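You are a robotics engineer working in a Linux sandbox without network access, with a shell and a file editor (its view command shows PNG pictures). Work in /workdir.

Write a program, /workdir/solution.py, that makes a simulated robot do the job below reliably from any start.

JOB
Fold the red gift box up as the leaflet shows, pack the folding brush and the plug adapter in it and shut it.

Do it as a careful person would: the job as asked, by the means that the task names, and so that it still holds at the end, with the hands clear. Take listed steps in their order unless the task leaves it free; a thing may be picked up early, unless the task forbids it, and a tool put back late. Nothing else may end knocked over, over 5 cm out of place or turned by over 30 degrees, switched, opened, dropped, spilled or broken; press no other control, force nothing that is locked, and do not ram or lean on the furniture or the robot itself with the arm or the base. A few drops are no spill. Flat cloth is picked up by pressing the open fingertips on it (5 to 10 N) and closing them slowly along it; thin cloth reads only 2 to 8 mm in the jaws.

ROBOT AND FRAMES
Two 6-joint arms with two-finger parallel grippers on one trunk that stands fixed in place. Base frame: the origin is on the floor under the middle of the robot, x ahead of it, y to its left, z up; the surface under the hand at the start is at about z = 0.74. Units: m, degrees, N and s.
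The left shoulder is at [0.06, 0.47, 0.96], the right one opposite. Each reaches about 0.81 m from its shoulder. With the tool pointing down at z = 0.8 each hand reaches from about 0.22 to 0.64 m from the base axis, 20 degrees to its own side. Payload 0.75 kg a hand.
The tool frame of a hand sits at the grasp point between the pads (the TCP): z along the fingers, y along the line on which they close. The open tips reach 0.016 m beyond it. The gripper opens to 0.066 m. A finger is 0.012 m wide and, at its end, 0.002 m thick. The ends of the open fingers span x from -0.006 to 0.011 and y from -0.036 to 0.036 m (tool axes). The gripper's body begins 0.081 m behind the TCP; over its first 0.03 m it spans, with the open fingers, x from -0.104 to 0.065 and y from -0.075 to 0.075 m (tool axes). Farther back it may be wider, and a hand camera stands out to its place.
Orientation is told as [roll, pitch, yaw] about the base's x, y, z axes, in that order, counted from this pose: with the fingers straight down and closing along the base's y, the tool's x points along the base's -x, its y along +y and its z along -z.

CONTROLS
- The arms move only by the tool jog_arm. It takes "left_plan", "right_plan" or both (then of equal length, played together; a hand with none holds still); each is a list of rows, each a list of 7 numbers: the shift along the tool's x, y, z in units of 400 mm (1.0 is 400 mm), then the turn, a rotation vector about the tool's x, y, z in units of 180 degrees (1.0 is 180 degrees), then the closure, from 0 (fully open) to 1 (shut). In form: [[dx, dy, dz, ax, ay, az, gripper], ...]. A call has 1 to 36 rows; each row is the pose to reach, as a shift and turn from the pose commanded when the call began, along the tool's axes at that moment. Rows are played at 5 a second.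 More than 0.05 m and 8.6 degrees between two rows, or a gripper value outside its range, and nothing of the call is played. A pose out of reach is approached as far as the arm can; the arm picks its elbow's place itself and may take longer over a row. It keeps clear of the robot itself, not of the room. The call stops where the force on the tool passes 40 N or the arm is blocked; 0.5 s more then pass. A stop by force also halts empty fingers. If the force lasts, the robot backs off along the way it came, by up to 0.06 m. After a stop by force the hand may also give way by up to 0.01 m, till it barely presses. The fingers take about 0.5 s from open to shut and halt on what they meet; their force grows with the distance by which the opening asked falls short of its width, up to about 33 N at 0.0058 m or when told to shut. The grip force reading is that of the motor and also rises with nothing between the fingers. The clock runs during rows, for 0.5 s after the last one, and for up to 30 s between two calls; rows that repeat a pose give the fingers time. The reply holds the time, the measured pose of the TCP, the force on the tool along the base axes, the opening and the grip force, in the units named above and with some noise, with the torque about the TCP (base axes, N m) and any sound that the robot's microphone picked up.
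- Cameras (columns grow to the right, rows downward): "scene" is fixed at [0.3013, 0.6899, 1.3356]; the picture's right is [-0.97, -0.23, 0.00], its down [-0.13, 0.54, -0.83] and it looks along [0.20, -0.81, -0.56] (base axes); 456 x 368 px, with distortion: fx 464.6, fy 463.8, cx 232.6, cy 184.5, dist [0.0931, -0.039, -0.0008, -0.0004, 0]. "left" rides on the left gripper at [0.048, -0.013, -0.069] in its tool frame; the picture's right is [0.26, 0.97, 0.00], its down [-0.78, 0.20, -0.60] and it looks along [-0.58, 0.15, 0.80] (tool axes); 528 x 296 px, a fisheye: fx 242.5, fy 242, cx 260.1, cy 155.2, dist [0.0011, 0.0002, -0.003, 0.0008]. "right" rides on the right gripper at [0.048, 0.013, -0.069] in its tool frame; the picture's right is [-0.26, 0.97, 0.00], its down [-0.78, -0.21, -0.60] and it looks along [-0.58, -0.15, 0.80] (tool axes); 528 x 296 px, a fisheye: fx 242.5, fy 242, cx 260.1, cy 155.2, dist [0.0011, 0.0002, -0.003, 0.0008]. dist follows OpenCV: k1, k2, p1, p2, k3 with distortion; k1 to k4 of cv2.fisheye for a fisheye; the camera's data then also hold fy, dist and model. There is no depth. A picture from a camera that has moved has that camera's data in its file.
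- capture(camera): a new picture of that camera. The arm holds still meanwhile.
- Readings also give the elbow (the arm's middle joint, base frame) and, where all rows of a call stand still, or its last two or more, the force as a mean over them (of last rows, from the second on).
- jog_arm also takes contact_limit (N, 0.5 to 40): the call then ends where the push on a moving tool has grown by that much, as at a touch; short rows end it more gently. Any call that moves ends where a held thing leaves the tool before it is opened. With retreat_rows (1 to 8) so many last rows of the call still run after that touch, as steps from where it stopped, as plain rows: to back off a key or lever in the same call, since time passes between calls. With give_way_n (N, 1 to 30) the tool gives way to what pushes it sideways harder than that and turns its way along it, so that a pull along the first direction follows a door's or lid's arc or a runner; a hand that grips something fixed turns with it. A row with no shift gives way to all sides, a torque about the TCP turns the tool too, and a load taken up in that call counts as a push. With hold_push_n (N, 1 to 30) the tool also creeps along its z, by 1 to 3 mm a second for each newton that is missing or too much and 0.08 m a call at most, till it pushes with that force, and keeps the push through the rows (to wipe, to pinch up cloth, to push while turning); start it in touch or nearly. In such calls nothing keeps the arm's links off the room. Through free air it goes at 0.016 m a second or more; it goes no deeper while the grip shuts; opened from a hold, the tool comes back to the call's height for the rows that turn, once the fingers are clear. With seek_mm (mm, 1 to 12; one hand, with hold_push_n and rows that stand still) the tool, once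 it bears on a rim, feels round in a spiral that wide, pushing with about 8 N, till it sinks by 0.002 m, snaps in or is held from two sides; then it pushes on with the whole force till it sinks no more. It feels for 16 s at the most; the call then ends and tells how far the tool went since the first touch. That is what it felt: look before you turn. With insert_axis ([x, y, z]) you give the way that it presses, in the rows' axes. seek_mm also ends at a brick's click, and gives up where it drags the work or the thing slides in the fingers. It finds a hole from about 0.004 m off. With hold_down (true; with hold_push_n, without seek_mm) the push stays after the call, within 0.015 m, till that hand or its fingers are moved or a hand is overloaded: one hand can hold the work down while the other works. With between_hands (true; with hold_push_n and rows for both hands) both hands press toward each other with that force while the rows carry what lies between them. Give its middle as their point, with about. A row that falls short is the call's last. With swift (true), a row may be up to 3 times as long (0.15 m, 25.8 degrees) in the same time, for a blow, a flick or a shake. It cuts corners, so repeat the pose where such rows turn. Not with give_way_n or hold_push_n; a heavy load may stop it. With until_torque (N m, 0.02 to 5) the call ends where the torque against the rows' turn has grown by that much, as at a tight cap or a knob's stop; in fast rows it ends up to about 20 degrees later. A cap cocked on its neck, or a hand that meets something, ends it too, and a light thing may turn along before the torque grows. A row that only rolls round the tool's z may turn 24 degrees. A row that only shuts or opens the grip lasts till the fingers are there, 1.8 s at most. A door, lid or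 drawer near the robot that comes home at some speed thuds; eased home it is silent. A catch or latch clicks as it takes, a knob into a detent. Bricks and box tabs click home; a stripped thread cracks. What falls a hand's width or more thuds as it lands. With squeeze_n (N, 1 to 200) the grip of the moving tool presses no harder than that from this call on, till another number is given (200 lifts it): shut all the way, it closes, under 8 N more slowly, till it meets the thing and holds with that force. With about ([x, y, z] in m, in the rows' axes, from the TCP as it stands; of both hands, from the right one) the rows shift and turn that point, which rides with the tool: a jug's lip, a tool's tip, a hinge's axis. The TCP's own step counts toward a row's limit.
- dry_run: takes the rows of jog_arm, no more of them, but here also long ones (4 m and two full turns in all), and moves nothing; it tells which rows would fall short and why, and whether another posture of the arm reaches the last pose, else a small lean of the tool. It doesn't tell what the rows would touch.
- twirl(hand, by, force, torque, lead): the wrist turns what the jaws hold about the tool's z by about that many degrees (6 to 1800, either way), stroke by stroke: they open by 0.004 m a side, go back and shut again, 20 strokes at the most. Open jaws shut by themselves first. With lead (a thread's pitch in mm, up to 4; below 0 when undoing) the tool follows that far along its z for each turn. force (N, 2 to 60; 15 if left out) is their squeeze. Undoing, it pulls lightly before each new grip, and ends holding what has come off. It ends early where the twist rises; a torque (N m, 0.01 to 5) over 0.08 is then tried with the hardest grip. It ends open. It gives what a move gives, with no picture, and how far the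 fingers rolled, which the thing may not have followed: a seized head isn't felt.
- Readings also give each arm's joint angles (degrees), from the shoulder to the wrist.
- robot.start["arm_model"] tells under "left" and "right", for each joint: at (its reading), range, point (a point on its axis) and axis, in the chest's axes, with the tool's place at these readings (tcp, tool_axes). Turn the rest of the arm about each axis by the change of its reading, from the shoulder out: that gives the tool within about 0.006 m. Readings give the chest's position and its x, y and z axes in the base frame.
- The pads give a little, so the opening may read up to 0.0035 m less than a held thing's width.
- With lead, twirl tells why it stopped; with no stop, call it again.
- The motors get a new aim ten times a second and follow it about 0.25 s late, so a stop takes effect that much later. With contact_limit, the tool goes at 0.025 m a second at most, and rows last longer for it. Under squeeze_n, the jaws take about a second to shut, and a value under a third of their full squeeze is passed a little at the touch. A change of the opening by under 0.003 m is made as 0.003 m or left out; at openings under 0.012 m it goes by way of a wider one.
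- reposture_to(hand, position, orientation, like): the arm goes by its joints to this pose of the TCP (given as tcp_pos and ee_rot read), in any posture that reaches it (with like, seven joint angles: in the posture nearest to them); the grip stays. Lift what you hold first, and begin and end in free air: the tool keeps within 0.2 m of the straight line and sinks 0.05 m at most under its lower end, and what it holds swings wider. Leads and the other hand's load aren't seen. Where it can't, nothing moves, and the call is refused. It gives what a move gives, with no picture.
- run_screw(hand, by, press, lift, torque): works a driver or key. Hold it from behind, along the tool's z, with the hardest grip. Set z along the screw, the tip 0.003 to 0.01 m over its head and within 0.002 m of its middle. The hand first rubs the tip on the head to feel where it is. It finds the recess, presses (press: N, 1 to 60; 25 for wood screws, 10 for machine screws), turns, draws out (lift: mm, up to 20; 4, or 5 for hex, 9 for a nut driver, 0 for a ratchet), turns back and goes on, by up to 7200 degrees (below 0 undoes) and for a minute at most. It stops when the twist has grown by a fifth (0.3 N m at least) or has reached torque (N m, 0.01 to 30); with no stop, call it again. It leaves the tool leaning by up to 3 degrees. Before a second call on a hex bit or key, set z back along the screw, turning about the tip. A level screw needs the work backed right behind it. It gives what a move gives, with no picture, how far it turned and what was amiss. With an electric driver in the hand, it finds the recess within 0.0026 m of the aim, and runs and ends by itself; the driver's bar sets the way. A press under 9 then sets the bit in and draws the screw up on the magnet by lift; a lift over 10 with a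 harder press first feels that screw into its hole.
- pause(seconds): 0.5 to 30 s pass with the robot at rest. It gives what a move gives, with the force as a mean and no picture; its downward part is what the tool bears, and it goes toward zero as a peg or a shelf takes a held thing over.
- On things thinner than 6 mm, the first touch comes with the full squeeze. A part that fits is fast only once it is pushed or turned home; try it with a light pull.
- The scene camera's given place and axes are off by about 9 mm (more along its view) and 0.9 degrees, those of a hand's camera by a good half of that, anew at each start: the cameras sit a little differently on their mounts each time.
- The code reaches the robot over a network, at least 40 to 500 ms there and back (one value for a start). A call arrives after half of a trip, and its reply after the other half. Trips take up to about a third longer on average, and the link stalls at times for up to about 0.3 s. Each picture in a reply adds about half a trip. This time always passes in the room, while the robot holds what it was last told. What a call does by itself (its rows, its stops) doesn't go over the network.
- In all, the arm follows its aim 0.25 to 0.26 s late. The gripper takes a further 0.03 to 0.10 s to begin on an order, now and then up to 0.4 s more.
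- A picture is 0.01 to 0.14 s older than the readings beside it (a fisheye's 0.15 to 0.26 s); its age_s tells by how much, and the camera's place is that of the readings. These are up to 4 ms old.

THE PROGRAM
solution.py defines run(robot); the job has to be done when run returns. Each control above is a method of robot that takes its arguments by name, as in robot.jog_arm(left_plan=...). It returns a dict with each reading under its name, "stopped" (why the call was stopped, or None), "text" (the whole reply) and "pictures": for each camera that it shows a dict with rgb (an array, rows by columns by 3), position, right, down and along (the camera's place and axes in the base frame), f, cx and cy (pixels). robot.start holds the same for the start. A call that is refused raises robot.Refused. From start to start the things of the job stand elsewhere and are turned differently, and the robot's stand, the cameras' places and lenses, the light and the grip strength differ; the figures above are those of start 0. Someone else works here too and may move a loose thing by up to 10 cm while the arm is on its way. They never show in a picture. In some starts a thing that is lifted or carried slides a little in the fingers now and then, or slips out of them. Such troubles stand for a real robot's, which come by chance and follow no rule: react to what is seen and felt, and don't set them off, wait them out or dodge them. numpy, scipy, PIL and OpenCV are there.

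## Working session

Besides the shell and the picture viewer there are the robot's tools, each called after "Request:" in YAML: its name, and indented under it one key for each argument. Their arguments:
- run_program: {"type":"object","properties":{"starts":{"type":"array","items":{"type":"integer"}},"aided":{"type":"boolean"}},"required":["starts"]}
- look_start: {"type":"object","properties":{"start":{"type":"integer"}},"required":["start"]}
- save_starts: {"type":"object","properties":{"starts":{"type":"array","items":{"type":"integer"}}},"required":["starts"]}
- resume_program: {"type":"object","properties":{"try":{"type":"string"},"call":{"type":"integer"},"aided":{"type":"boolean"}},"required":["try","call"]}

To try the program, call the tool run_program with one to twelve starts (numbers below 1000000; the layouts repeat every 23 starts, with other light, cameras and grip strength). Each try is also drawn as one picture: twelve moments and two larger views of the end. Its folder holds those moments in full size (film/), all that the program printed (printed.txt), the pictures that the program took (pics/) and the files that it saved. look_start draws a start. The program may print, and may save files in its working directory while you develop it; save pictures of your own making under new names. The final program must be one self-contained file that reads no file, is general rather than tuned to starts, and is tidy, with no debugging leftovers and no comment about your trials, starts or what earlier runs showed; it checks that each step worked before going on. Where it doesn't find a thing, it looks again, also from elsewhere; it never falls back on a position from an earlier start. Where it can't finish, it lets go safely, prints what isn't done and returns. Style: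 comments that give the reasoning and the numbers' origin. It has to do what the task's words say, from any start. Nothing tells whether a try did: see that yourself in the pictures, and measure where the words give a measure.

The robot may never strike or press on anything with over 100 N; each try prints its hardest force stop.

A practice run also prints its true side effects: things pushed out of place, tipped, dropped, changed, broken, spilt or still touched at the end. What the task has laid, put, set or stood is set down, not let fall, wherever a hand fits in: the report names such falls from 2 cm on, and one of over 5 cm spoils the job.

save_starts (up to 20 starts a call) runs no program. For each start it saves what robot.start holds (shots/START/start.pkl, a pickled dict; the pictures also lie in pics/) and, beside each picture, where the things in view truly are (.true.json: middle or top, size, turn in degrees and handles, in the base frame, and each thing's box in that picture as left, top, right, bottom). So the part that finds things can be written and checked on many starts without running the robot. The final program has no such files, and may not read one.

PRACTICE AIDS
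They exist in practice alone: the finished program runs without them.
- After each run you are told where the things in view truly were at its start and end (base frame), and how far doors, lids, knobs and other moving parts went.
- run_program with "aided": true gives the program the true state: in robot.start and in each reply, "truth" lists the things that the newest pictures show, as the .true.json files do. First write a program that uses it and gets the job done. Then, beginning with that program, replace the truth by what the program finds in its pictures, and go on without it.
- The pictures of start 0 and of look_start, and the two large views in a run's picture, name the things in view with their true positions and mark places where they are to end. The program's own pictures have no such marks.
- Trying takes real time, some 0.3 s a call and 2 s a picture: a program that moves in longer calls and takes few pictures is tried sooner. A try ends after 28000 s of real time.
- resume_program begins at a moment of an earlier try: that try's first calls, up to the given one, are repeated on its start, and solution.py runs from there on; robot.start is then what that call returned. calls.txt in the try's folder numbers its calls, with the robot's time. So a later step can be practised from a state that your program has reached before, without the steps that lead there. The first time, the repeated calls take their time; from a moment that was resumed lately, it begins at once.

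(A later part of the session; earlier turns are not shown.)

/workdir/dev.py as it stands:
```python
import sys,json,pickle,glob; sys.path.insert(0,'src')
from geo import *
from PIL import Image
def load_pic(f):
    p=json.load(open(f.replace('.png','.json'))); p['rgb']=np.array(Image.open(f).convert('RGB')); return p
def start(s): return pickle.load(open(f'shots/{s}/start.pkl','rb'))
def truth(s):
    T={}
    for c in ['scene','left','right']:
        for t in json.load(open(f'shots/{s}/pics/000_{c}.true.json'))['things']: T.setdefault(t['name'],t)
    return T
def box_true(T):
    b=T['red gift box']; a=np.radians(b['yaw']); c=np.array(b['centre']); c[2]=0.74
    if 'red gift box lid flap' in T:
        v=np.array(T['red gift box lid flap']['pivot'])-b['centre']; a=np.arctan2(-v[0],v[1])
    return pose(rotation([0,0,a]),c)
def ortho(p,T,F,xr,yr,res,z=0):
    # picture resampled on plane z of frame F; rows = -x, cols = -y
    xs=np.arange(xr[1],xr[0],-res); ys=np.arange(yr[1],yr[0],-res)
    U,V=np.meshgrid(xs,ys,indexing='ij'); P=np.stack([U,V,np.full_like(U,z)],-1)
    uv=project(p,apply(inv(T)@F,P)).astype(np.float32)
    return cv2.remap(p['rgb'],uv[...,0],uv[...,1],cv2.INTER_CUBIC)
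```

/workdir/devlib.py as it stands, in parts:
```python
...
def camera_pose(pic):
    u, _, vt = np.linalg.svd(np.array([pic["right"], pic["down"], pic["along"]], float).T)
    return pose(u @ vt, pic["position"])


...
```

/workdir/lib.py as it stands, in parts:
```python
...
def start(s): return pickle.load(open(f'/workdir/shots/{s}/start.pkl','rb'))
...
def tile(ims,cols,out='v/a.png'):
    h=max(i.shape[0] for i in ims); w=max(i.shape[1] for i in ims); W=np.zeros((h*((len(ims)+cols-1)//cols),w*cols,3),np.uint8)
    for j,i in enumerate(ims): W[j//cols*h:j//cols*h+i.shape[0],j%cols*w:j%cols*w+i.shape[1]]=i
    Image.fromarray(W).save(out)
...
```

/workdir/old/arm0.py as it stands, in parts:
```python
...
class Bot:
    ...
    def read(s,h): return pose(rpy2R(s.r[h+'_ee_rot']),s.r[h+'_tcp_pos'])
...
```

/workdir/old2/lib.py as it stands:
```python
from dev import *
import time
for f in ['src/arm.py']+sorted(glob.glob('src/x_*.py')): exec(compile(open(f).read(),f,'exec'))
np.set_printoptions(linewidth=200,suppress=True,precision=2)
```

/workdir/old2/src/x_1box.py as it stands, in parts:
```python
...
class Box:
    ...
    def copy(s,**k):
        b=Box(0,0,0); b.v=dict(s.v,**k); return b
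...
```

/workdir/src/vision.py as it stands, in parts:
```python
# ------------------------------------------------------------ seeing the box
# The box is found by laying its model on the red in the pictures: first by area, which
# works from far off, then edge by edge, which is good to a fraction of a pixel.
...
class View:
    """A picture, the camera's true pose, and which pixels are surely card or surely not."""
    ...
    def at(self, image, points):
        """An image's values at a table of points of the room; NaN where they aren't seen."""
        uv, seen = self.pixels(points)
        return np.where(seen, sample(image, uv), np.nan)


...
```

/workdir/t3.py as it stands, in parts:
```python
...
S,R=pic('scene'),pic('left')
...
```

```bash
cd /workdir; cat > t4.py <<'E'
from lib import *
ims=[]
for n in range(0,23):
    pic=start(n)['pictures']['scene']
    v=View(pic,camera_pose(pic))
    G=np.stack(np.meshgrid(np.arange(0.95,0.5,-0.002),np.arange(0.5,-0.4,-0.002),TABLE,indexing='ij'),-1)[:,:,0]
    im=np.stack([np.nan_to_num(v.at(v.rgb[...,c].astype(np.float32),G)) for c in range(3)],-1).clip(0,255).astype(np.uint8).copy()
    for x in (0.7,0.75,0.8):
        r=int((0.95-x)/0.002); im[r,::4]=(0,0,255)
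    cv2.putText(im,str(n),(5,20),0,.7,(255,255,0),2)
    ims.append(cv2.resize(im,None,fx=.75,fy=.75,interpolation=cv2.INTER_AREA))
tile(ims,4)
E
python3 t4.py; sed -n 1,60p src/vision.py
```

```text
# ------------------------------------------------------------ seeing the box
# The box is found by laying its model on the red in the pictures: first by area, which
# works from far off, then edge by edge, which is good to a fraction of a pixel.

def edge_table():
    """All panels' borders in 5 mm pieces: panel number, start, middle, direction, and whether red."""
    rows = []
    for number, panel in enumerate(PANELS.values()):
        starts, ways = border(panel.corners, 5)
        rows.append((np.full(len(starts), number), starts / 1000, (starts + np.roll(starts, -1, 0)) / 2000, ways))
    number, starts, middles, ways = map(np.concatenate, zip(*rows))
    # Edges cut across the flutes show the brown core, so only the face beside them is red.
    return number, starts, middles, np.c_[ways, 0 * number], np.abs(ways[:, 1]) < 0.5


EDGE_PANEL, EDGE_START, EDGE_MIDDLE, EDGE_WAY, EDGE_RED = edge_table()
EDGE_CUTS = np.flatnonzero(np.diff(EDGE_PANEL)) + 1


class View:
    """A picture, the camera's true pose, and which pixels are surely card or surely not."""

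    def __init__(self, pic, camera, robot_parts=()):
        self.pic, self.camera = pic, camera
        self.rgb = cv2.GaussianBlur(pic["rgb"].astype(np.float32), (0, 0), 0.7)
        self.size = np.array(self.rgb.shape[1::-1])
        self.red = self.rgb[..., 0] - self.rgb[..., 1:].max(2)
        self.open = 1.0 - cv2.dilate(self.hull(robot_parts), np.ones((15, 15)))
        if pic["model"] == "fisheye":         # its picture ends in a circle
            rows, columns = np.indices(self.open.shape)
            self.open[np.hypot(columns - pic["cx"], rows - pic["cy"]) > 1.05 * pic["f"]] = 0
        # Card has 0.5 to 0.6 of this share, lit or in shadow; wood and a warmly lit mat stay under 0.27.
        share = self.red / (self.rgb[..., 0] + 25)
        light = self.rgb[..., 1:].mean(2)
        clear = (share < 0.23) & (light > 0.25 * np.percentile(light, 92))
        self.vote = (self.open * (1.0 * (share > 0.33) - clear)).astype(np.float32)

    def fill(self, polygons, zoom=1):
        mask = np.zeros(self.size[::-1] * zoom, np.uint8)
        for polygon in polygons:
            corners = ((np.clip(polygon, -900, 1500) + 0.5) * zoom - 0.5) * 16
            cv2.fillPoly(mask, [corners.round().astype(np.int32)], 1, shift=4)
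        return mask

    def hull(self, bodies):
        """The pixels that convex bodies cover, each given by points of the room."""
        bodies = [apply(inv(self.camera), points) for points in bodies]
        return self.fill([cv2.convexHull(project(self.pic, p[p[:, 2] > 0.01]).astype(np.float32))[:, 0]
                          for p in bodies if (p[:, 2] > 0.01).any()])

    def pixels(self, points):
        """Where points of the room appear, and whether that is within the picture and not behind the robot."""
        points = apply(inv(self.camera), points)
        uv = project(self.pic, points)
        within = (points[..., 2] > 0.01) & (uv > 2).all(-1) & (uv < self.size - 3).all(-1)
        column, row = np.moveaxis(np.clip(uv, 0, self.size - 1).astype(int), -1, 0)
        return uv, within & (self.open[row, column] > 0)
```

View /workdir/v/a.png

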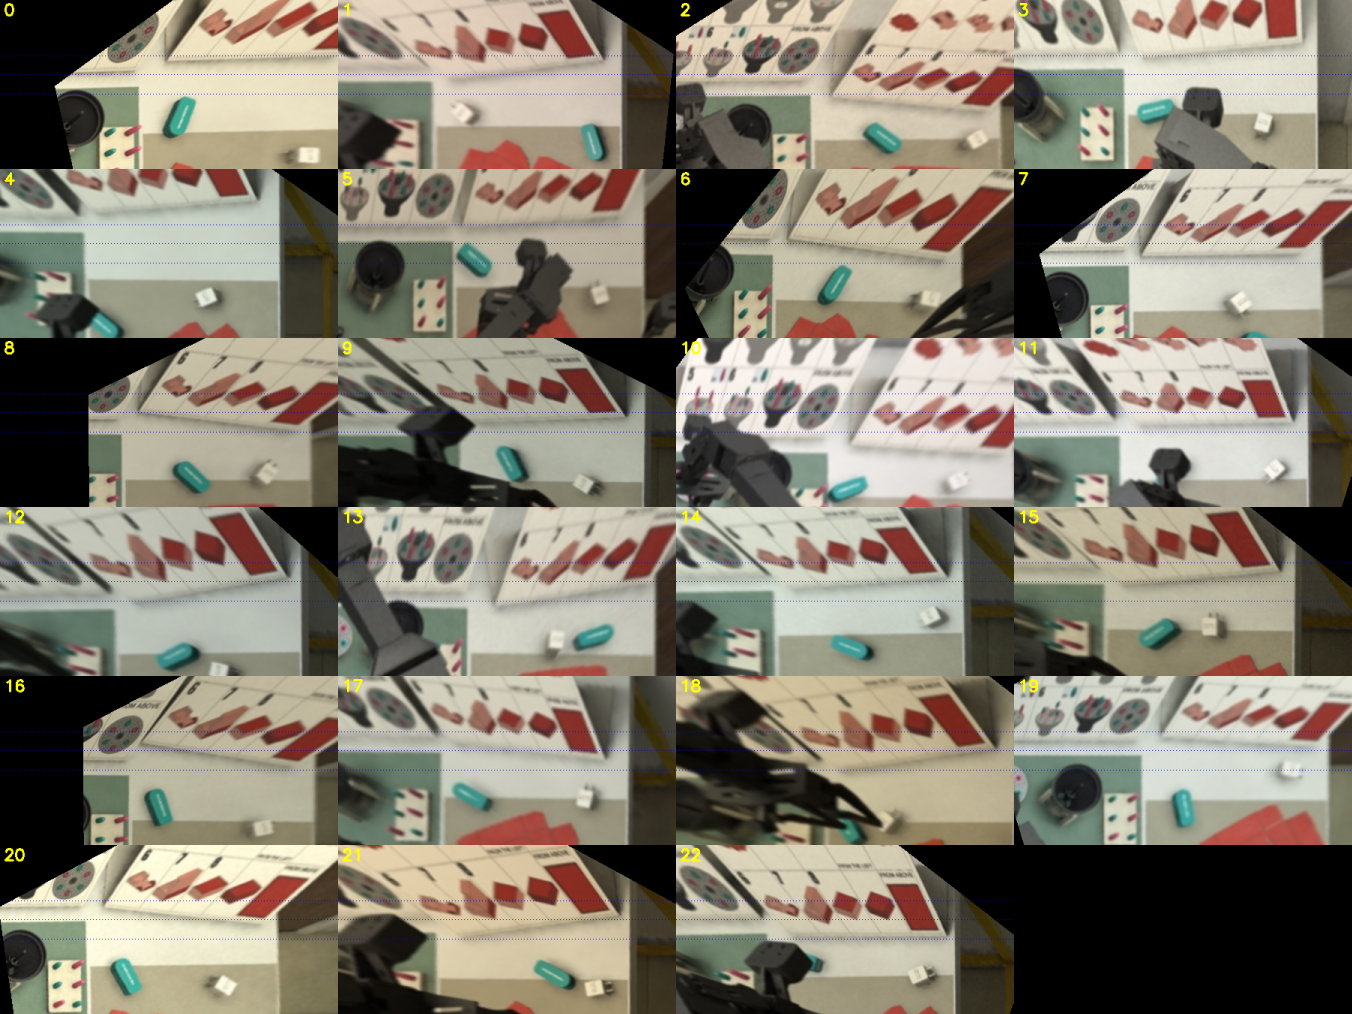

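```bash
cd /workdir; sed -n '660,668p' runs/099_start22/calls.txt | cut -c1-260; cat t3.py; ls runs/100*/ runs/100*/pics; grep -n -B12 -A6 "did not\|not gripped\|stopped\|blocked" runs/099_start22/dev.txt | cut -c1-220 | tail -60
```

```text
660 1226.6 s capture
661 1231.2 s jog_arm
662 1232.1 s reposture_to
663 1232.3 s capture
664 1234.3 s jog_arm
665 1237.5 s jog_arm
666 1239.6 s jog_arm
667 1240.9 s jog_arm
668 1242.2 s jog_arm
from lib import *
import devlib
r=pickle.load(open(glob.glob('runs/099_start22/ck_s8_*.pkl')[0],'rb'))
def pic(n):
    f=glob.glob(f'runs/100_start22/pics/*_{n}.json')[-1]; p=json.load(open(f)); p['rgb']=np.array(Image.open(f[:-4]+'png').convert('RGB')); return p
S,R=pic('scene'),pic('left')
arm=r.arms[0]; read=camera_pose(R)@inv(arm.mount); err=arm.err.copy(); arm.err=err*0; q=arm.ik(read); arm.err=err
T=arm.fk(q); print('standing',hand_distance(T,66,r.standing),'box',hand_distance(T,66,apply(r.box.pose,r.box.points())))
P=apply(inv(T),np.array([(.615,.295,.79),(.565,.295,.79),(.615,.345,.78),(.565,.345,.78)]))*1000; print(P)
cam=camera_pose(S); k=4
im=cv2.resize(S['rgb'],None,fx=k,fy=k,interpolation=cv2.INTER_CUBIC); im=np.clip(im*1.5,0,255).astype(np.uint8)
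for p in arm.parts(q,65)[:6]:
    uv=project(S,apply(inv(cam),p)); h=cv2.convexHull(uv.astype(np.float32))[:,0]
    cv2.polylines(im,[np.round((h+.5)*k).astype(np.int32)],True,(0,255,255),1)
c=project(S,apply(inv(cam)@T,mm(0,0,-60)[None]))[0].astype(int)
Image.fromarray(im[max(c[1]-90,0)*k:(c[1]+90)*k,max(c[0]-90,0)*k:(c[0]+100)*k]).save('v/a.png')
runs/100_start22/:
calls.txt
film
film.png
pics
printed.txt
solution.py

runs/100_start22/pics:
723_scene.json
723_scene.png
724_left.json
724_left.png
725_right.json
725_right.png
223-432      r off -1,-2,-0 tips 7.5,-178.2,16.6 7.5,-182.0,14.5 F -2,-1,2 gap 4.4 (392 -34 21.0) front=22
224-433      r off 1,-4,-0 tips 8.8,-133.2,74.8 8.9,-136.9,72.8 F 0,-1,-4 gap 4.2 (392 -34 21.0) front=48 rim=6 inner=5
225-434      r off 2,-5,2 tips 9.5,-120.5,86.9 10.1,-164.5,63.6 F 7,-0,-2 gap 49.8 (392 -34 21.0) front=54 rim=7 inner=6
226-435      r off 4,-5,1 tips 10.0,-50.5,99.4 10.8,-104.5,71.0 F -3,-3,2 gap 61.0 (392 -34 21.0) rim=10 inner=8
227-436      r off 4,-5,3 tips 9.9,-25.2,80.7 10.4,-81.6,50.5 F -7,-4,4 gap 64.0 (392 -34 21.0) rim=46 inner=13
228-437      r off 4,-3,1 tips 9.8,-18.7,60.7 10.5,-71.6,35.8 F -4,-2,4 gap 58.5 (392 -34 21.0) rim=76 inner=12 LFE=94
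229-438      l off 1,-1,0 tips 0.3,64.8,42.4 10.6,65.0,42.4 F 1,-6,-4 gap 10.3 (391 -33 21.0) rim=78 inner=11 LFE=94
230-442      r off 3,-3,1 tips 10.4,-18.2,44.9 11.2,-72.1,31.5 F -7,-4,5 gap 55.5 (390 -34 20.8) rim=97 inner=12 LFE=94
231-443      r off 3,0,2 tips 10.2,-16.6,32.3 11.0,-66.0,32.2 F -6,-4,5 gap 49.4 (390 -35 20.9) rim=98 inner=25
232-444      r off 1,1,2 tips 8.7,-21.7,21.7 9.4,-63.1,21.6 F 1,2,5 gap 41.4 (390 -37 20.8) rim=98 inner=39
233-445      r off -1,1,-1 tips 8.1,-30.9,12.1 8.7,-63.0,12.1 F -0,1,5 gap 32.1 (390 -38 20.8) rim=98 inner=55
234-446      r off 2,-0,2 tips 8.4,-34.4,11.1 8.9,-63.0,11.1 F -6,-3,4 gap 28.7 (391 -35 20.9) rim=97 inner=60
235:    447 NOTE stopped in row 2 (right hand): the held thing left the tool; the commanded pose is now the measured one
236-448      r off 3,1,6 tips 8.4,-39.1,15.1 8.8,-63.0,15.0 F 8,3,-3 gap 23.9 (392 -33 21.3) rim=92 inner=71 UP2,1
237-449      r off 4,2,7 tips 8.5,-41.5,15.9 8.9,-62.8,15.8 F 8,5,0 gap 21.3 (393 -33 21.3) rim=86 inner=80 back=2 UP2,2
238-450      r off 4,3,9 tips 8.7,-44.7,18.0 9.0,-62.6,17.9 F 8,5,-2 gap 17.9 (393 -32 21.2) rim=79 inner=90 back=3 UP3,3
239-451      r off 5,3,10 tips 8.9,-47.7,19.5 9.1,-62.5,19.4 F 7,4,-2 gap 14.8 (393 -32 21.3) rim=74 inner=98 back=3 UP3,3
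240-452      r off 5,4,11 tips 8.7,-52.5,19.6 8.9,-62.4,19.6 F 7,4,-1 gap 9.9 (393 -32 21.3) rim=69 inner=109 back=3 UP3,3
241-452   grip r off 5,4,11 tips 8.7,-52.5,19.6 8.9,-62.4,19.6 F 7,4,-1 gap 9.9 (393 -32 21.3) rim=69 inner=109 back=3 UP3,3
```

```bash
cd /workdir; awk '$1>=657 && $1<=690' runs/099_start22/dev.txt | cut -c1-200; python3 - <<'E'
exec(open('t3.py').read())
print(T*[1,1,1,1000]); print('gap',R.keys())
E
```

```text
657 look 0.003 0.003 0.003 (364 -21 -9.0) back=39 lid=4 flap=42 RW=71 LW=73 | err 4 6 1.3 LFE-4 lid+4
664      l off 7,-2,26 tips 237.8,223.4,31.2 298.9,243.1,46.0 F -29,6,8 gap 65.9 (360 -26 -10.0) back~42 flap~40 RW=71 LW~72
665      l off 8,-2,25 tips 268.9,233.9,37.3 268.9,233.9,37.3 F -24,6,7 gap 0.0 (360 -26 -10.0) back~42 flap~40 RW=71 LW~72
665   grip l off 8,-2,25 tips 268.9,233.9,37.3 268.9,233.9,37.3 F -24,6,7 gap 0.0 (360 -26 -10.0) back~42 flap~40 RW=71 LW~72
666      l off 8,-2,22 tips 261.6,231.8,32.4 276.4,236.6,36.1 F -16,4,6 gap 16.0 (360 -26 -10.0) back~42 flap~40 RW=71 LW~72
667      l off 1,-1,-0 tips 243.4,243.3,46.8 258.4,248.0,49.9 F 15,-3,-1 gap 16.0 (360 -26 -10.0) back~42 flap=40 RW=71 LW~72
672 look 0.003 0.003 (363 -20 -9.0) back=40 lid=4 flap=42 RW=71 LW=73 | err 3 6 1.3 LFE-4 lid+4
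679      l off -1,-0,-2 tips 225.0,226.8,3.8 286.7,246.2,16.4 F -5,1,1 gap 65.9 (360 -26 -10.0) back~42 flap~40 RW=71 LW~72
680      l off 0,0,-1 tips 237.8,230.6,7.0 277.2,243.2,15.5 F -1,0,3 gap 42.2 (360 -26 -10.0) back~42 flap~40 RW=71 LW~72
681      l off 0,0,-1 tips 237.5,230.8,7.1 276.9,243.3,15.4 F -4,1,2 gap 42.2 (360 -26 -10.0) back~42 flap~40 RW=71 LW~72
681   grip l off 0,0,-1 tips 237.5,230.8,7.1 276.9,243.3,15.4 F -4,1,2 gap 42.2 (360 -26 -10.0) back~42 flap~40 RW=71 LW~72
682      l off 2,1,-1 tips 167.5,246.3,7.1 206.4,260.2,15.7 F 6,-0,5 gap 42.2 (360 -26 -10.3) back=42 flap=40 RW=71 LW~72
683      l off 0,1,-1 tips 154.6,242.4,4.0 215.5,264.0,17.0 F 2,-0,1 gap 65.9 (360 -26 -10.3) back=42 flap=40 RW=71 LW~72
684      l off 0,1,-0 tips 154.7,242.2,50.3 215.6,263.9,63.1 F 0,0,-4 gap 65.9 (360 -26 -10.3) back=42 flap=40 RW=71 LW~72
688 station L 
standing 36.70937973714998 box 79.75048475720418
[[-123.4   25.7  -53.6]
 [-125.5   74.   -66.6]
 [-173.6   21.4  -61.4]
 [-175.7   69.6  -74.5]]
[[   0.    -1.     0.3  659.1]
 [  -0.9   -0.1   -0.3  165.4]
 [   0.4   -0.2   -0.9  791.8]
 [   0.     0.     0.  1000. ]]
gap dict_keys(['position', 'right', 'down', 'along', 'f', 'cx', 'cy', 'fy', 'dist', 'model', 'age_s', 'rgb'])
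```

View /workdir/v/a.png

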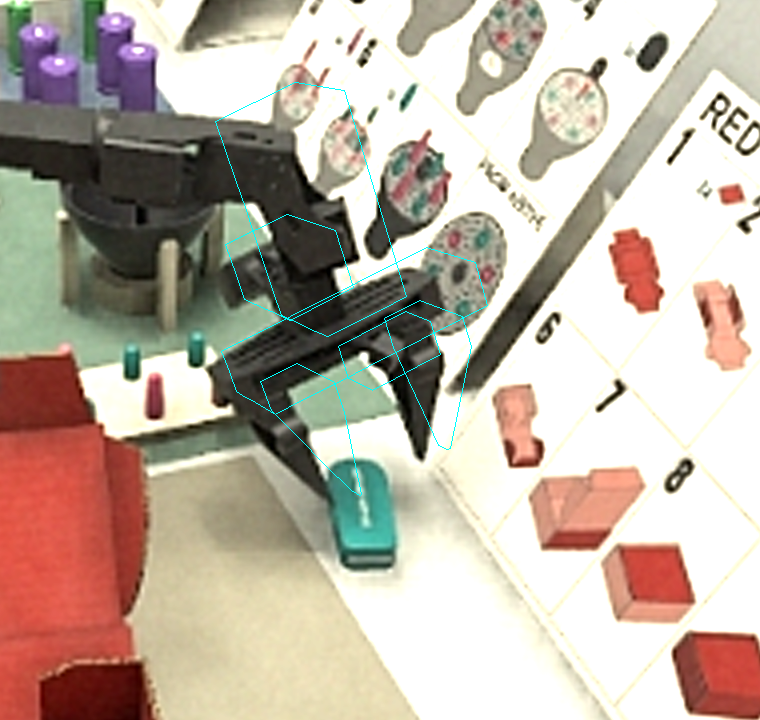

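```bash
cd /workdir; cat src/arm.py; cat devrun.py | head -120; cat exp.py
```

```text
# -------------------------------------------------------------------- arms

class Trouble(Exception):
    """A step did not go as planned."""


DOWN = turn(1, 180)
LINKS = 0.3059, 0.3, 0.2          # upper arm, forearm, wrist to TCP (arm_model)
KINK = np.radians(11.31)          # the upper arm's bend: its angle less the shoulder's reading
LIMITS = np.radians([[-175, -92.7, -9.3, -175, -105, -175], [175, 81.3, 166.7, 175, 126, 175]])
STIFFNESS = np.degrees([0.9, 4.6, 4.0, 0.6, 0.65, 0.18])  # N m / rad, from pressing on the table
JOINTS = [0, 1, 3, 4, 5, 6]       # of the seven readings; the third never moves


class Arm:
    """Kinematics and servo model of one arm.

    `err` holds what the readings don't know: the base's turn and shift (6), the joints'
    zero errors (6) and the camera's mount (6). Poses that include it are called true.
    """

    def __init__(self, hand, start):
        self.hand = hand
        self.mirror = np.array([-1, 1, 1, -1, 1, -1]) if hand == "left" else np.ones(6)
        self.kink = np.array([0, KINK, -KINK, 0, 0, 0])
        self.shoulder = np.add(start["arm_model"][hand]["point"][1], start["chest position"])
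        self.err = np.zeros(18)
        self.update(start)
        self.mount = inv(self.read) @ camera_pose(start["pictures"][hand])
        self.command = self.read      # the pose last commanded
        self.aim = self.q             # the joints that command is to give
        self.sense = np.zeros(6)      # the way each joint last moved
        self.closure = 0.0
        self.load = None              # the held item's middle in the tool frame, and its half sizes (mm)
        self.busy = False             # at work, and not to be sent out of the way

    def update(self, reply):
        R = Rotation.from_euler("xyz", reply[self.hand + "_ee_rot"], degrees=True).as_matrix()
        self.read = pose(R, reply[self.hand + "_tcp_pos"]) @ DOWN
        q = np.radians(reply[self.hand + "_joint angles"])[JOINTS] * self.mirror + self.kink
        self.q = self.refine(q, self.read)
        self.gap = 1000 * reply[self.hand + "_finger_gap"]
        self.force = np.array(reply.get(self.hand + "_mean force", reply[self.hand + "_force"]))

    def chain(self, q, err):
        """Frames after each joint, and the tool's."""
        q = np.asarray(q) + err[6:12]
        T, frames = pose(p=self.shoulder) @ twist(err), []
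        for i, (axis, length) in enumerate(zip((2, 1, 1, 2, 1, 2), (0, 0, LINKS[0], LINKS[1], 0, 0))):
            T = T @ pose(p=length * Z) @ about(axis, q[..., i])
            frames.append(T)
        return frames + [T @ pose(p=LINKS[2] * Z)]

    def fk(self, q, err=None):
        return self.chain(q, self.err if err is None else err)[-1]

    def nominal(self, q):
        return self.fk(q, np.zeros(18))

    def axes(self, q):
        """Origins and axes of the joints, and the tool's pose."""
        frames = self.chain(q, np.zeros(18))
        axes = [T[:3, k] for T, k in zip(frames, (2, 1, 1, 2, 1, 2))]
        return np.array(frames)[:6, :3, 3], np.array(axes), frames[-1]

    def refine(self, q, read):
        """The joint readings are rounded to 0.1 degrees; the pose reading is finer."""
        at, axes, T = self.axes(q)
        J = np.vstack([np.cross(axes, T[:3, 3] - at).T, 0.1 * axes.T])
        e = np.r_[read[:3, 3] - T[:3, 3], 0.1 * rotvec(read[:3, :3] @ T[:3, :3].T)]
        return q + np.linalg.solve(J.T @ J + 1e-4 * np.eye(6), J.T @ e)

    def ik(self, T):
        """Joints for true poses, elbow up and wrist not flipped; NaN where out of reach."""
        T = inv(pose(p=self.shoulder) @ twist(self.err)) @ T
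        x, y, z = np.moveaxis(T[..., :3, 3] - LINKS[2] * T[..., :3, 2], -1, 0)
        a, b = LINKS[:2]
        cos = (x * x + y * y + z * z - a * a - b * b) / (2 * a * b)
        bend = np.arccos(np.where(np.abs(cos) < 1, cos, np.nan))
        waist = np.arctan2(y, x)
        lift = np.arctan2(np.hypot(x, y), z) - np.arctan2(b * np.sin(bend), a + b * np.cos(bend))
        M = about(1, -lift - bend) @ about(2, -waist) @ T
        wrist = [np.arctan2(M[..., 1, 2], M[..., 0, 2]), np.arccos(np.clip(M[..., 2, 2], -1, 1)),
                 np.arctan2(M[..., 2, 1], -M[..., 2, 0])]
        return np.stack([waist, lift, bend] + wrist, -1) - self.err[6:12]

    def slack(self, q):
        """Degrees left along a joint path (last but one axis) to a limit or a singular posture."""
        room = np.degrees(np.minimum(q - LIMITS[0], LIMITS[1] - q))
        room[..., 1] *= 2         # a degree at the shoulder is worth more than one at the wrist
        room[..., 2] = np.minimum(room[..., 2], np.degrees(q[..., 2]) - 15)
        room[..., 4] = np.minimum(room[..., 4], np.degrees(q[..., 4]) - 8)
        jump = np.abs(np.diff(q, axis=-2)).max((-1, -2), initial=0) > 2.2
        return np.where(jump, -99, np.nan_to_num(room, nan=-99).min((-1, -2)))

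    @property
    def now(self):
        return self.fk(self.q)

    @property
    def goal(self):
        return self.fk(self.aim)

    @property
    def empty(self):
        return self.gap < 66 * (1 - self.closure) + 1.5

    def heading(self, points):
        """The direction (degrees) from the shoulder to points."""
        x, y, _ = np.moveaxis(points - self.shoulder, -1, 0)
        return np.degrees(np.arctan2(y, x))

    def camera(self, q, err=None):
        err = self.err if err is None else err
        return self.fk(q, err) @ self.mount @ twist(err[12:])

    def parts(self, q, gap):
        """Points that span the hand's parts, the forearm and the upper arm."""
        frames = self.chain(q, self.err)
        return [apply(frames[-1], p) for p in hand_parts(gap)] + [apply(frames[i], LINK_POINTS) for i in (2, 1)]

    def off_stand(self, q, gap):
        """Distance (mm) of the hand from the limit at the robot's stand, which goes by the readings."""
        hand = apply(self.nominal(q), hand_points(gap))
        return 1000 * np.maximum(hand[..., 0] - STAND[0], hand[..., 2] - STAND[1]).min(-1)

    def clearance(self, q, gap, points):
        """Least distance (mm) of hand, load and forearm from the points and the stand, for each posture."""
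        frames = self.chain(q, self.err)
        p = apply(inv(frames[2]), points)
        p[..., 2] -= np.clip(p[..., 2], 0, LINKS[1])
        forearm = 1000 * np.linalg.norm(p, axis=-1).min(-1, initial=1) - 45
        # The stand's limit has its own margin, so it weighs less than real things.
        stand = self.off_stand(q, gap)
        stand = np.where(stand > 0, 10 + 3 * stand, stand)
        distances = [hand_distance(frames[-1], gap, points), forearm, stand]
        if self.load:
            outside = 1000 * np.abs(apply(inv(frames[-1] @ self.load[0]), points)) - self.load[1]
            distances.append(block(*np.moveaxis(outside, -1, 0)).min(-1))
        return np.min(distances, 0)

    def play_of(self, q):
        """How far each joint sags under the links' weight, and the friction band by which it trails.

        Masses and bands were fitted to free moves.
        """
        at, axes, T = self.axes(q)
        weight = np.zeros(6)
        for mass, centre, n in ((0.8, (at[1] + at[2]) / 2, 2), (0.75, (at[2] + at[4]) / 2, 4),
                                (0.75, apply(T, mm(-15, 0, -120)), 6), (0.1, apply(T, mm(0, 0, -148)), 5)):
            weight[:n] += np.sum(axes[:n] * np.cross(centre - at[:n], -9.81 * mass * Z), 1)
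        return (np.radians([0, 0.158, 0.18, 0.65, 0.45, 0]) * weight,
                np.radians([0.26, 0.13 + 0.08 * abs(weight[1]), 0.45, 0.12, 0.09, 0.22]))

    def lead(self, q, push):
        """The command that brings the soft joints to q and has them push with that force (N)."""
        at, axes, T = self.axes(q)
        sag, band = self.play_of(q)
        self.sense = np.clip(self.sense + (q - self.aim) / np.radians(0.08), -1, 1)
        self.aim = q
        return q - sag + self.sense * band + np.cross(axes, T[:3, 3] - at) @ push / STIFFNESS

    def note_stop(self):
        """A stop makes the measured pose the command; by the time of the reading, the arm has sagged from it."""
        sag, band = self.play_of(self.q)
        self.command = self.nominal(self.q - sag + np.clip(sag, -band, band))


def closure_for(gap):
    return float(np.clip(1 - gap / 66, 0, 1))


class Body:
    """Plays paths of true poses on the robot and takes pictures."""

    def __init__(self, robot):
        self.robot = robot
        self.arms = [Arm(hand, robot.start) for hand in ("left", "right")]
        self.reply = robot.start
        self.clicks = 0           # how many have been heard

    def call(self, control, **arguments):
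        try:
            reply = getattr(self.robot, control)(**arguments)
        except self.robot.Refused as refusal:
            raise Trouble(f"{control} was refused: {refusal}")
        self.clicks += "".join(re.findall("heard:.*", reply["text"])).count("click")
        if "left_tcp_pos" in reply:
            self.reply = reply
            for arm in self.arms:
                arm.update(reply)
        return reply

    def sync(self, arm, q):
        """Go to joints q close by. Rows are relative to the last command; this makes it known exactly."""
        q = arm.lead(q, np.zeros(3))
        T = arm.nominal(q)
        like = np.zeros(7)
        like[JOINTS] = np.degrees((q - arm.kink) * arm.mirror)
        angles = Rotation.from_matrix((T @ DOWN)[:3, :3]).as_euler("xyz", degrees=True)
        self.call("reposture_to", hand=arm.hand, position=T[:3, 3].tolist(), orientation=angles.tolist(),
                  like=like.tolist())
        arm.command = T

    def play(self, arm, joints, gap=None, push=0.0, hold=0, **options):
        self.together([(arm, joints, gap, push)], hold, **options)

    def together(self, tracks, hold=0, **options):
        """Play equally long tracks (arm, joints, gaps in mm, push in N: downward or a vector)."""
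        arms, paths = [track[0] for track in tracks], []
        for arm, joints, gap, push in tracks:
            gaps = np.broadcast_to(66 * (1 - arm.closure) if gap is None else gap, len(joints))
            push = -push * Z if np.isscalar(push) else push
            paths.append([(arm.nominal(arm.lead(q, push)), closure_for(g)) for q, g in zip(joints, gaps)])
        rows, last = [], [arm.command for arm in arms]
        for goals in zip(*paths):
            n = max(len(polyline([A, B], 0.048, 8.3)) - 1 for A, (B, _) in zip(last, goals))
            rows += [[(between(A, B, k / n), c) for A, (B, c) in zip(last, goals)] for k in range(1, n + 1)]
            last = [B for B, _ in goals]
        rows += rows[-1:] * hold
        while rows:
            plans = {arm.hand + "_plan": [] for arm in arms}
            for row in rows[:36]:
                for arm, (T, closure) in zip(arms, row):
                    D = inv(arm.command) @ T
                    plans[arm.hand + "_plan"].append([*D[:3, 3] / 0.4, *rotvec(D[:3, :3]) / np.pi, closure])
            stopped = self.call("jog_arm", **{k: np.array(v).tolist() for k, v in plans.items()}, **options)["stopped"]
            for arm, (T, closure) in zip(arms, row):
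                arm.command, arm.closure = T, closure
                if stopped:
                    arm.note_stop()
            # Card that snaps over between the fingers ends a call as a lost load would; then the rest follows.
            snapped = re.search(r"row (\d+).*left the tool", stopped or "")
            if stopped and (not snapped or any(arm.load for arm in arms)):
                for arm in arms:
                    arm.aim = arm.q
                raise Trouble(f"the arm was stopped: {stopped}")
            rows = rows[min(int(snapped[1]), len(rows) - 1) if snapped else 36:]

    def go(self, arm, *poses, step=0.015, degrees=5, **how):
        """Follow straight pieces through true poses."""
        joints = arm.ik(polyline([arm.goal, *poses], step, degrees))
        if arm.slack(joints) < -4:
            raise Trouble(f"the {arm.hand} arm cannot follow its path")
        self.play(arm, joints[1:], **how)

    def swing(self, arm, *postures, **how):
        """Go through postures along straight lines in joint space."""
        corners = [arm.aim, *postures]
        dense = np.vstack([np.linspace(a, b, int(np.abs(b - a).max() / 0.015) + 2) for a, b in zip(corners, postures)])
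        poses, keep = arm.fk(dense), [0]
        for i in range(1, len(dense)):
            d, a = apart(poses[keep[-1]], poses[i])
            if d > 0.03 or a > 6.5:
                keep.append(i)
        self.play(arm, np.vstack([dense[keep[1:]], postures[-1]]), **how)

    def wait(self, seconds):
        self.call("pause", seconds=seconds)

    def picture(self, arm=None):
        name = arm.hand if arm else "scene"
        pic = dict(self.call("capture", camera=name)["pictures"][name], arm=arm)
        if arm:
            pic.update(q=arm.refine(arm.q, camera_pose(pic) @ inv(arm.mount)), gap=arm.gap)
        return pic

# ======================= dev wrapper
import pickle,os,sys,traceback,time
np.set_printoptions(linewidth=200,suppress=True,precision=1)
NAMES={'lid':'lid','lid flap':'flap','back wall':'back','left lid wing':'left_wing','right lid wing':'right_wing','left front ear':'left_front_ear','right front ear':'right_front_ear','left back ear':'left_back_ear','right back ear':'right_back_ear','left side':'left_side','right side':'right_side','front wall':'front','wall top':'rim','inner wall':'inner'}
SHORT={n:(''.join(w[0] for w in n.split('_')).upper() if '_' in n else n) for n in PANELS}
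PIV={'lid':(0,123.8),'flap':(0,246.6),'back':(0,66.5),'left_wing':(-87,185.5),'right_wing':(87,185.5),'left_front_ear':(-120.7,-63.2),'right_front_ear':(120.7,-63.2),'left_back_ear':(-120.7,63.2),'right_back_ear':(120.7,63.2),'left_side':(-91.5,0),'right_side':(91.5,0),'front':(0,-66.5),'rim':(0,-123.5),'inner':(0,-130.5)}
def truth_box(things,old=None,guess=None):
    T={t['name'].replace('red gift box ',''):t for t in things}
    B=Box(old or {}); parts={NAMES[k]:t for k,t in T.items() if k in NAMES}
    for n,t in parts.items(): B[n]=t['now']
    t=T.get('red gift box')
    if t: B.update(x=t['centre'][0]*1000,y=t['centre'][1]*1000,yaw=t['yaw'])
    if 'inside' in T: B['yaw']=T['inside']['yaw']
    ref=guess or old
    if ref and abs(wrap(B['yaw']-ref['yaw']))>135: B['yaw']=wrap(B['yaw']+180)
    def known(n): return n=='base' or (n in parts and known(PANELS[n][0]))
    use=[n for n in parts if known(PANELS[n][0])]
    if use:
        x0=np.array([B['x'],B['y'],B['yaw']],float)
        def res(x):
            b=B.but(x=x[0],y=x[1],yaw=x[2]); fr=b.frames(); F=b.pose
            return np.r_[np.concatenate([(apply(F@fr[n],mm(*PIV[n],1.5))-parts[n]['pivot'])[:2]*1000 for n in use]),(x-x0)*([1,1,1] if t else [.001,.001,.01])]
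        x=least_squares(res,x0,max_nfev=5).x; B.update(x=x[0],y=x[1],yaw=x[2])
    B.seen=set(parts); B.lift=(t['centre'][2]-.7415,t.get('tilt')) if t else None
    return B
def brief(B,skip=True):
    return '(%.0f %.0f %.1f) '%(B['x'],B['y'],B['yaw'])+' '.join('%s%s%.0f'%(SHORT[n],'=' if n in getattr(B,'seen',PANELS) else '~',B[n]) for n in PANELS if n!='base' and abs(B[n])>1.5 and not(skip and n in SIDES+EARS+['front'] and abs(B[n]-88)<4.6) and not(skip and n in('rim','inner') and abs(B['inner']-99)<5 and abs(B['rim']-82)<5))+(' UP%.0f,%s'%(B.lift[0]*1000,B.lift[1]) if getattr(B,'lift',None) and (B.lift[0]>.0015 or (B.lift[1] or 0)>1) else '')
class DevBench(Worker):
    def __init__(s,robot):
        s.calls=0; s.log=[]; s.seen=robot.start.get('truth',[]); s._tb=None; s._old=None; s.npic=0; s.wall=0
        super().__init__(robot)
    def call(s,control,**k):
        t=time.time(); r=super().call(control,**k); s.calls+=1; s.wall+=time.time()-t
        if 'truth' in r: s.seen=r['truth']; s._old=s._tb or s._old; s._tb=None
        for l in r['text'].split('\n'):
            if any(w in l for w in('heard','stopped','short')) and 'truth' not in l: print('   ',s.calls,'NOTE',l[:200])
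        return r
    def view(s,arm=None):
        v=super().view(arm); s.npic+=1
        s.log.append(dict(call=s.calls,pic={k:(x.hand if k=='arm' and x else x) for k,x in v.pic.items()},camera=v.camera,open=np.packbits(v.open>0),truth=s.seen,box=s.box and dict(s.box),err=[a.err for a in s.arms]))
        return v
    @property
    def true(s):
        if s._tb is None: s._tb=truth_box(s.seen,s._old,s.box)
        return s._tb
    def tell(s,a,tag=''):
        if not s.seen: print(s.calls,tag,a.hand[0],'gap %.1f'%a.gap); return
        F=inv(s.box.pose); T=F@a.now; D=F@a.goal
        P=apply(inv(s.true.pose)@a.now,np.array([[3,k*a.gap/2,16] for k in(1,-1)])/1000)*1000
        f=lambda v,n=0:','.join('%.*f'%(n,x) for x in v)
        print(s.calls,tag,a.hand[0],'off',f((T[:3,3]-D[:3,3])*1000),'tips',f(P[0],1),f(P[1],1),'F',f(F[:3,:3]@a.force),'gap %.1f'%a.gap,brief(s.true))
    def mark(s,name):
        rb,lg=s.robot,s.log; s.robot=None; s.log=[]
        pickle.dump(s,open('ck_%s_%d.pkl'%(name,s.calls),'wb')); s.robot,s.log=rb,lg; print('MARK',name,s.calls,'pics',s.npic,'wall %.0f cpu %.0f sim %.0f'%(s.wall,time.process_time(),s.reply['time_s']))
    def diff(s):
        if not s.seen: return brief(s.box)
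        B,T=s.box,s.true
        return brief(B)+' | err %.0f %.0f %.1f '%(B['x']-T['x'],B['y']-T['y'],wrap(B['yaw']-T['yaw']))+' '.join('%s%+.0f'%(SHORT[n],B[n]-T[n]) for n in T.seen if abs(B[n]-T[n])>(3.5 if n not in ('rim','inner') else 8))+(' UP%.0f,%s'%(T.lift[0]*1000,T.lift[1]) if T.lift and (T.lift[0]>.0015 or (T.lift[1] or 0)>1) else '')
    verbose=False
    def together(s,tracks,hold=0,**o):
        try: super().together(tracks,hold,**o)
        finally:
            if s.verbose:
                for t in tracks:
                    if t[0].busy: s.tell(t[0],'    ')
    def look(s):
        MM.clear()
        try: super().look()
        finally: print(s.calls,'look',' '.join(MM),s.diff())
    def glance(s,arm,*a):
        MM.clear(); B=s.box
        try: super().glance(arm,*a)
        finally: print(s.calls,' glance',arm.hand[0],' '.join(MM),'%.1f %.1f %.1f'%tuple(s.box[k]-B[k] for k in('x','y','yaw')),s.diff().split('|')[-1] if s.loose else '')
    def station(s,*a):
        r=super().station(*a); print(s.calls,'station',r[0].hand[0].upper(),r[1] if len(str(r[1]))<40 else ''); return r
    def shift_box(s,goal,sc):
        super().shift_box(goal,sc); print(s.calls,' shifted',s.diff())
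    def grip(s,arm,*a,**k):
        g=super().grip(arm,*a,**k); s.tell(arm,'  grip'); return g
    def anchor(s,*a):
        B=s.box; super().anchor(*a); print(s.calls,'  anchor %.1f %.1f'%(s.box['x']-B['x'],s.box['y']-B['y']),s.diff().split('|')[-1])
MM=[]; _mm=mismatch
def mismatch(*a):
    r=_mm(*a); MM.append('%.3f'%r); return r
_fi=find_item
def find_item(*a):
    r=_fi(*a); print('   find',a[0].name[:4],'%.2f'%r[1],r[0][:2,3]*1000); return r
def chain(b,resumed,upto=99):
    if not resumed: b.survey(b.calibrate()); print(b.diff(),'edge %.3f'%b.edge); b.stage=0; b.mark('s0')
    for k,(what,step,names,done) in enumerate(stages(b)):
        if b.stage<=k<upto:
            print('==',k,what); b.persist(step,names,done); b.stage=k+1; b.mark('s%d'%(k+1))
def run(robot):
    sys.stdout=open('dev.txt','w',buffering=1)
    if robot.start['time_s']>0.5: b=pickle.load(open('/workdir/resume.pkl','rb')); b.robot=robot; b.loose=dict(b.loose); b.boxed=getattr(b,"boxed",None) or dict(getattr(b,"packed",{})); b.fallen=getattr(b,"fallen",set())
    else: b=DevBench(robot)
    try: body(b,robot.start['time_s']>0.5)
    except Exception: traceback.print_exc(file=sys.stdout)
    finally: pickle.dump(b.log,open('log.pkl','wb'))
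def body(b,resumed):
    b.verbose=True; chain(b,resumed,12)
```

```bash
cd /workdir; cat > solution.py <<'E'
import numpy as np
def run(robot):
    r=robot.pause(seconds=1)
    print(r['text'][:1500])
    # right arm looks at the left hand from in front
    for pos,rot in (([0.50,-0.02,0.88],[55,-10,0]),([0.62,-0.08,0.86],[70,-10,0])):
        try:
            r=robot.reposture_to(hand='right',position=pos,orientation=rot); print(r['stopped'],r['right_tcp_pos'],r['right_ee_rot'])
        except Exception as e: print(e)
        robot.capture(camera='right')
    robot.capture(camera='left')
E
cat runs/100_start22/printed.txt | head -20; cat runs/100_start22/solution.py
```

```text
{'left_tcp_pos': [0.6628, 0.1566, 0.7987], 'left_ee_rot': [-13.6, 25.3, 94.5], 'left_force': [-28.9, 12.2, 8.0], 'left_torque': [0.01, -0.01, 0.03], 'left_finger_gap': 0.0659, 'left_grip_force': 0.0, 'left_joint angles': [23.1, 68.1, 0.0, 30.0, 17.7, 58.6, 114.4], 'left_elbow': [0.337, 0.3521, 1.0161], "left joints allow a turn about the tool's z of": [290.0, -60.0]}
def run(robot):
    for c in ('scene','left','right'): robot.capture(camera=c)
    print({k:v for k,v in robot.start.items() if k.startswith('left') })
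```

Request:
resume_program:
  try: "099_start22"
  call: 664

```text
start 22: the program ran to its end; ended at 1241 s after 6 calls; force stops 0; side effects: none; picture: runs/101_start22/film.png
truly, at the start (base frame, m): red gift box middle [0.357, -0.088, 0.741], turned 37.0 degrees; folding brush middle [0.66, 0.152, 0.75], turned 73.0 degrees; red gift box inside top [0.356, -0.087, 0.743], turned 37.0 degrees; plug adapter middle [0.616, -0.172, 0.751], turned -158.0 degrees; red gift box left front ear middle [0.318, -0.234, 0.741], turned to -0.0 degrees (shut 90.0, open 0.0); red gift box front wall middle [0.415, -0.164, 0.741], turned to -0.0 degrees (shut 90.0, open 0.0); red gift box wall top middle [0.435, -0.189, 0.741], turned to -0.0 degrees (shut 90.0, open 0.0); red gift box left side middle [0.262, -0.161, 0.741], turned to 0.0 degrees (shut 90.0, open 0.0); red gift box inner wall middle [0.454, -0.214, 0.741], turned to -0.0 degrees (shut 90.0, open 0.0); red gift box right lid wing middle [0.329, 0.127, 0.741], turned to 0.0 degrees (shut 90.0, open 0.0); red gift box right back ear middle [0.397, 0.058, 0.741], turned to 0.0 degrees (shut 90.0, open 0.0); red gift box lid middle [0.245, 0.059, 0.741], turned to -0.0 degrees (shut 90.0, open 0.0); red gift box back wall middle [0.3, -0.012, 0.741], turned to -0.0 degrees (shut 90.0, open 0.0); red gift box lid flap middle [0.193, 0.127, 0.741], turned to -0.0 degrees (shut 90.0, open 0.0); red gift box left back ear middle [0.206, -0.087, 0.741], turned to 0.0 degrees (shut 90.0, open 0.0); red gift box right front ear middle [0.509, -0.089, 0.741], turned to -0.0 degrees (shut 90.0, open 0.0)
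truly, at the end (base frame, m): red gift box middle [0.36, -0.026, 0.741], turned -10.0 degrees; folding brush middle [0.66, 0.152, 0.75], turned 73.0 degrees; red gift box inside top [0.36, -0.024, 0.743], turned -10.0 degrees; plug adapter middle [0.616, -0.172, 0.751], turned -158.0 degrees; long finger middle [0.615, 0.295, 0.766], turned -90.0 degrees; long finger middle [0.565, 0.295, 0.766], turned -90.0 degrees; red gift box right side middle [0.45, -0.043, 0.77], turned to 89.8 degrees (shut 90.0, open 0.0); red gift box right lid wing middle [0.478, 0.098, 0.838], turned to 71.4 degrees (shut 90.0, open 0.0); short finger middle [0.615, 0.345, 0.76], turned -90.0 degrees; gift box leaflet middle [0.82, -0.022, 0.873], turned -91.0 degrees; short finger middle [0.515, 0.295, 0.76], turned -90.0 degrees; short finger middle [0.565, 0.345, 0.76], turned -90.0 degrees; red gift box right back ear middle [0.433, 0.027, 0.77], turned to 86.4 degrees (shut 90.0, open 0.0); long finger middle [0.515, 0.345, 0.766], turned -90.0 degrees; red gift box lid middle [0.388, 0.125, 0.822], turned to 0.4 degrees (shut 90.0, open 0.0); red gift box wall top middle [0.349, -0.089, 0.799], turned to 81.1 degrees (shut 90.0, open 0.0)
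truly, parts that move: red gift box left front ear turns from 90 (shut) to 0 (open) degrees: -0 at the start, -0 to -0 on the way, -0 at the end; red gift box front wall turns from 90 (shut) to 0 (open) degrees: -0 at the start, -0 to 89.6 on the way, 89.6 at the end; red gift box wall top turns from 90 (shut) to 0 (open) degrees: -0 at the start, -0 to 81.1 on the way, 81.1 at the end; red gift box left side turns from 90 (shut) to 0 (open) degrees: 0 at the start, 0 to 0 on the way, 0 at the end; red gift box inner wall turns from 90 (shut) to 0 (open) degrees: -0 at the start, -0 to 98.1 on the way, 98.1 at the end; red gift box right lid wing turns from 90 (shut) to 0 (open) degrees: 0 at the start, 0 to 71.4 on the way, 71.4 at the end; red gift box right back ear turns from 90 (shut) to 0 (open) degrees: 0 at the start, 0 to 86.4 on the way, 86.4 at the end; red gift box lid turns from 90 (shut) to 0 (open) degrees: -0 at the start, -0 to 0.4 on the way, 0.4 at the end
time_s: 1235.9
left_tcp_pos: [0.6634, 0.1563, 0.7994]
left_ee_rot: [-13.7, 25.4, 94.4]
left_force: [-29.0, 10.4, 8.4]
left_mean force: [-29.18, 11.77, 8.16]
left_torque: [0.04, -0.04, 0.03]
left_finger_gap: 0.0659
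left_grip_force: 0.0
left_joint angles: [23.1, 68.2, 0.0, 29.8, 17.7, 58.6, 114.4]
left_elbow: [0.337, 0.3521, 1.0161]
right_tcp_pos: [0.2966, -0.094, 1.0385]
right_ee_rot: [-3.6, -16.6, 63.3]
right_force: [1.3, 0.8, -1.8]
right_mean force: [0.57, 0.71, -1.01]
right_torque: [0.04, 0.03, -0.06]
right_finger_gap: 0.0655
right_grip_force: 0.0
right_joint angles: [58.9, 5.4, 0.0, 89.1, -2.5, 68.7, -3.4]
right_elbow: [0.105, -0.3951, 1.2531]
chest position: [0.0001, -0.0002, 0.9601]
chest axes: [[1.0, 0.0, 0.0], [0.0, 1.0, 0.0], [0.0, 0.0, 1.0]]
None [0.4937, -0.0224, 0.8665] [53.8, -8.7, 0.6]
None [0.6164, -0.0832, 0.844] [68.8, -8.1, -0.1]
```

```bash
cd /workdir; ls runs/101_start22/pics; python3 - <<'E'
from lib import *
ims=[np.array(Image.open(f).convert('RGB')) for f in sorted(glob.glob('runs/101_start22/pics/*.png'))]
ims=[np.clip(cv2.resize(i,None,fx=1.5,fy=1.5,interpolation=cv2.INTER_CUBIC)*1.3,0,255).astype(np.uint8) for i in ims]
tile(ims,2)
E
```

```text
726_right.json
726_right.png
728_right.json
728_right.png
729_left.json
729_left.png
```

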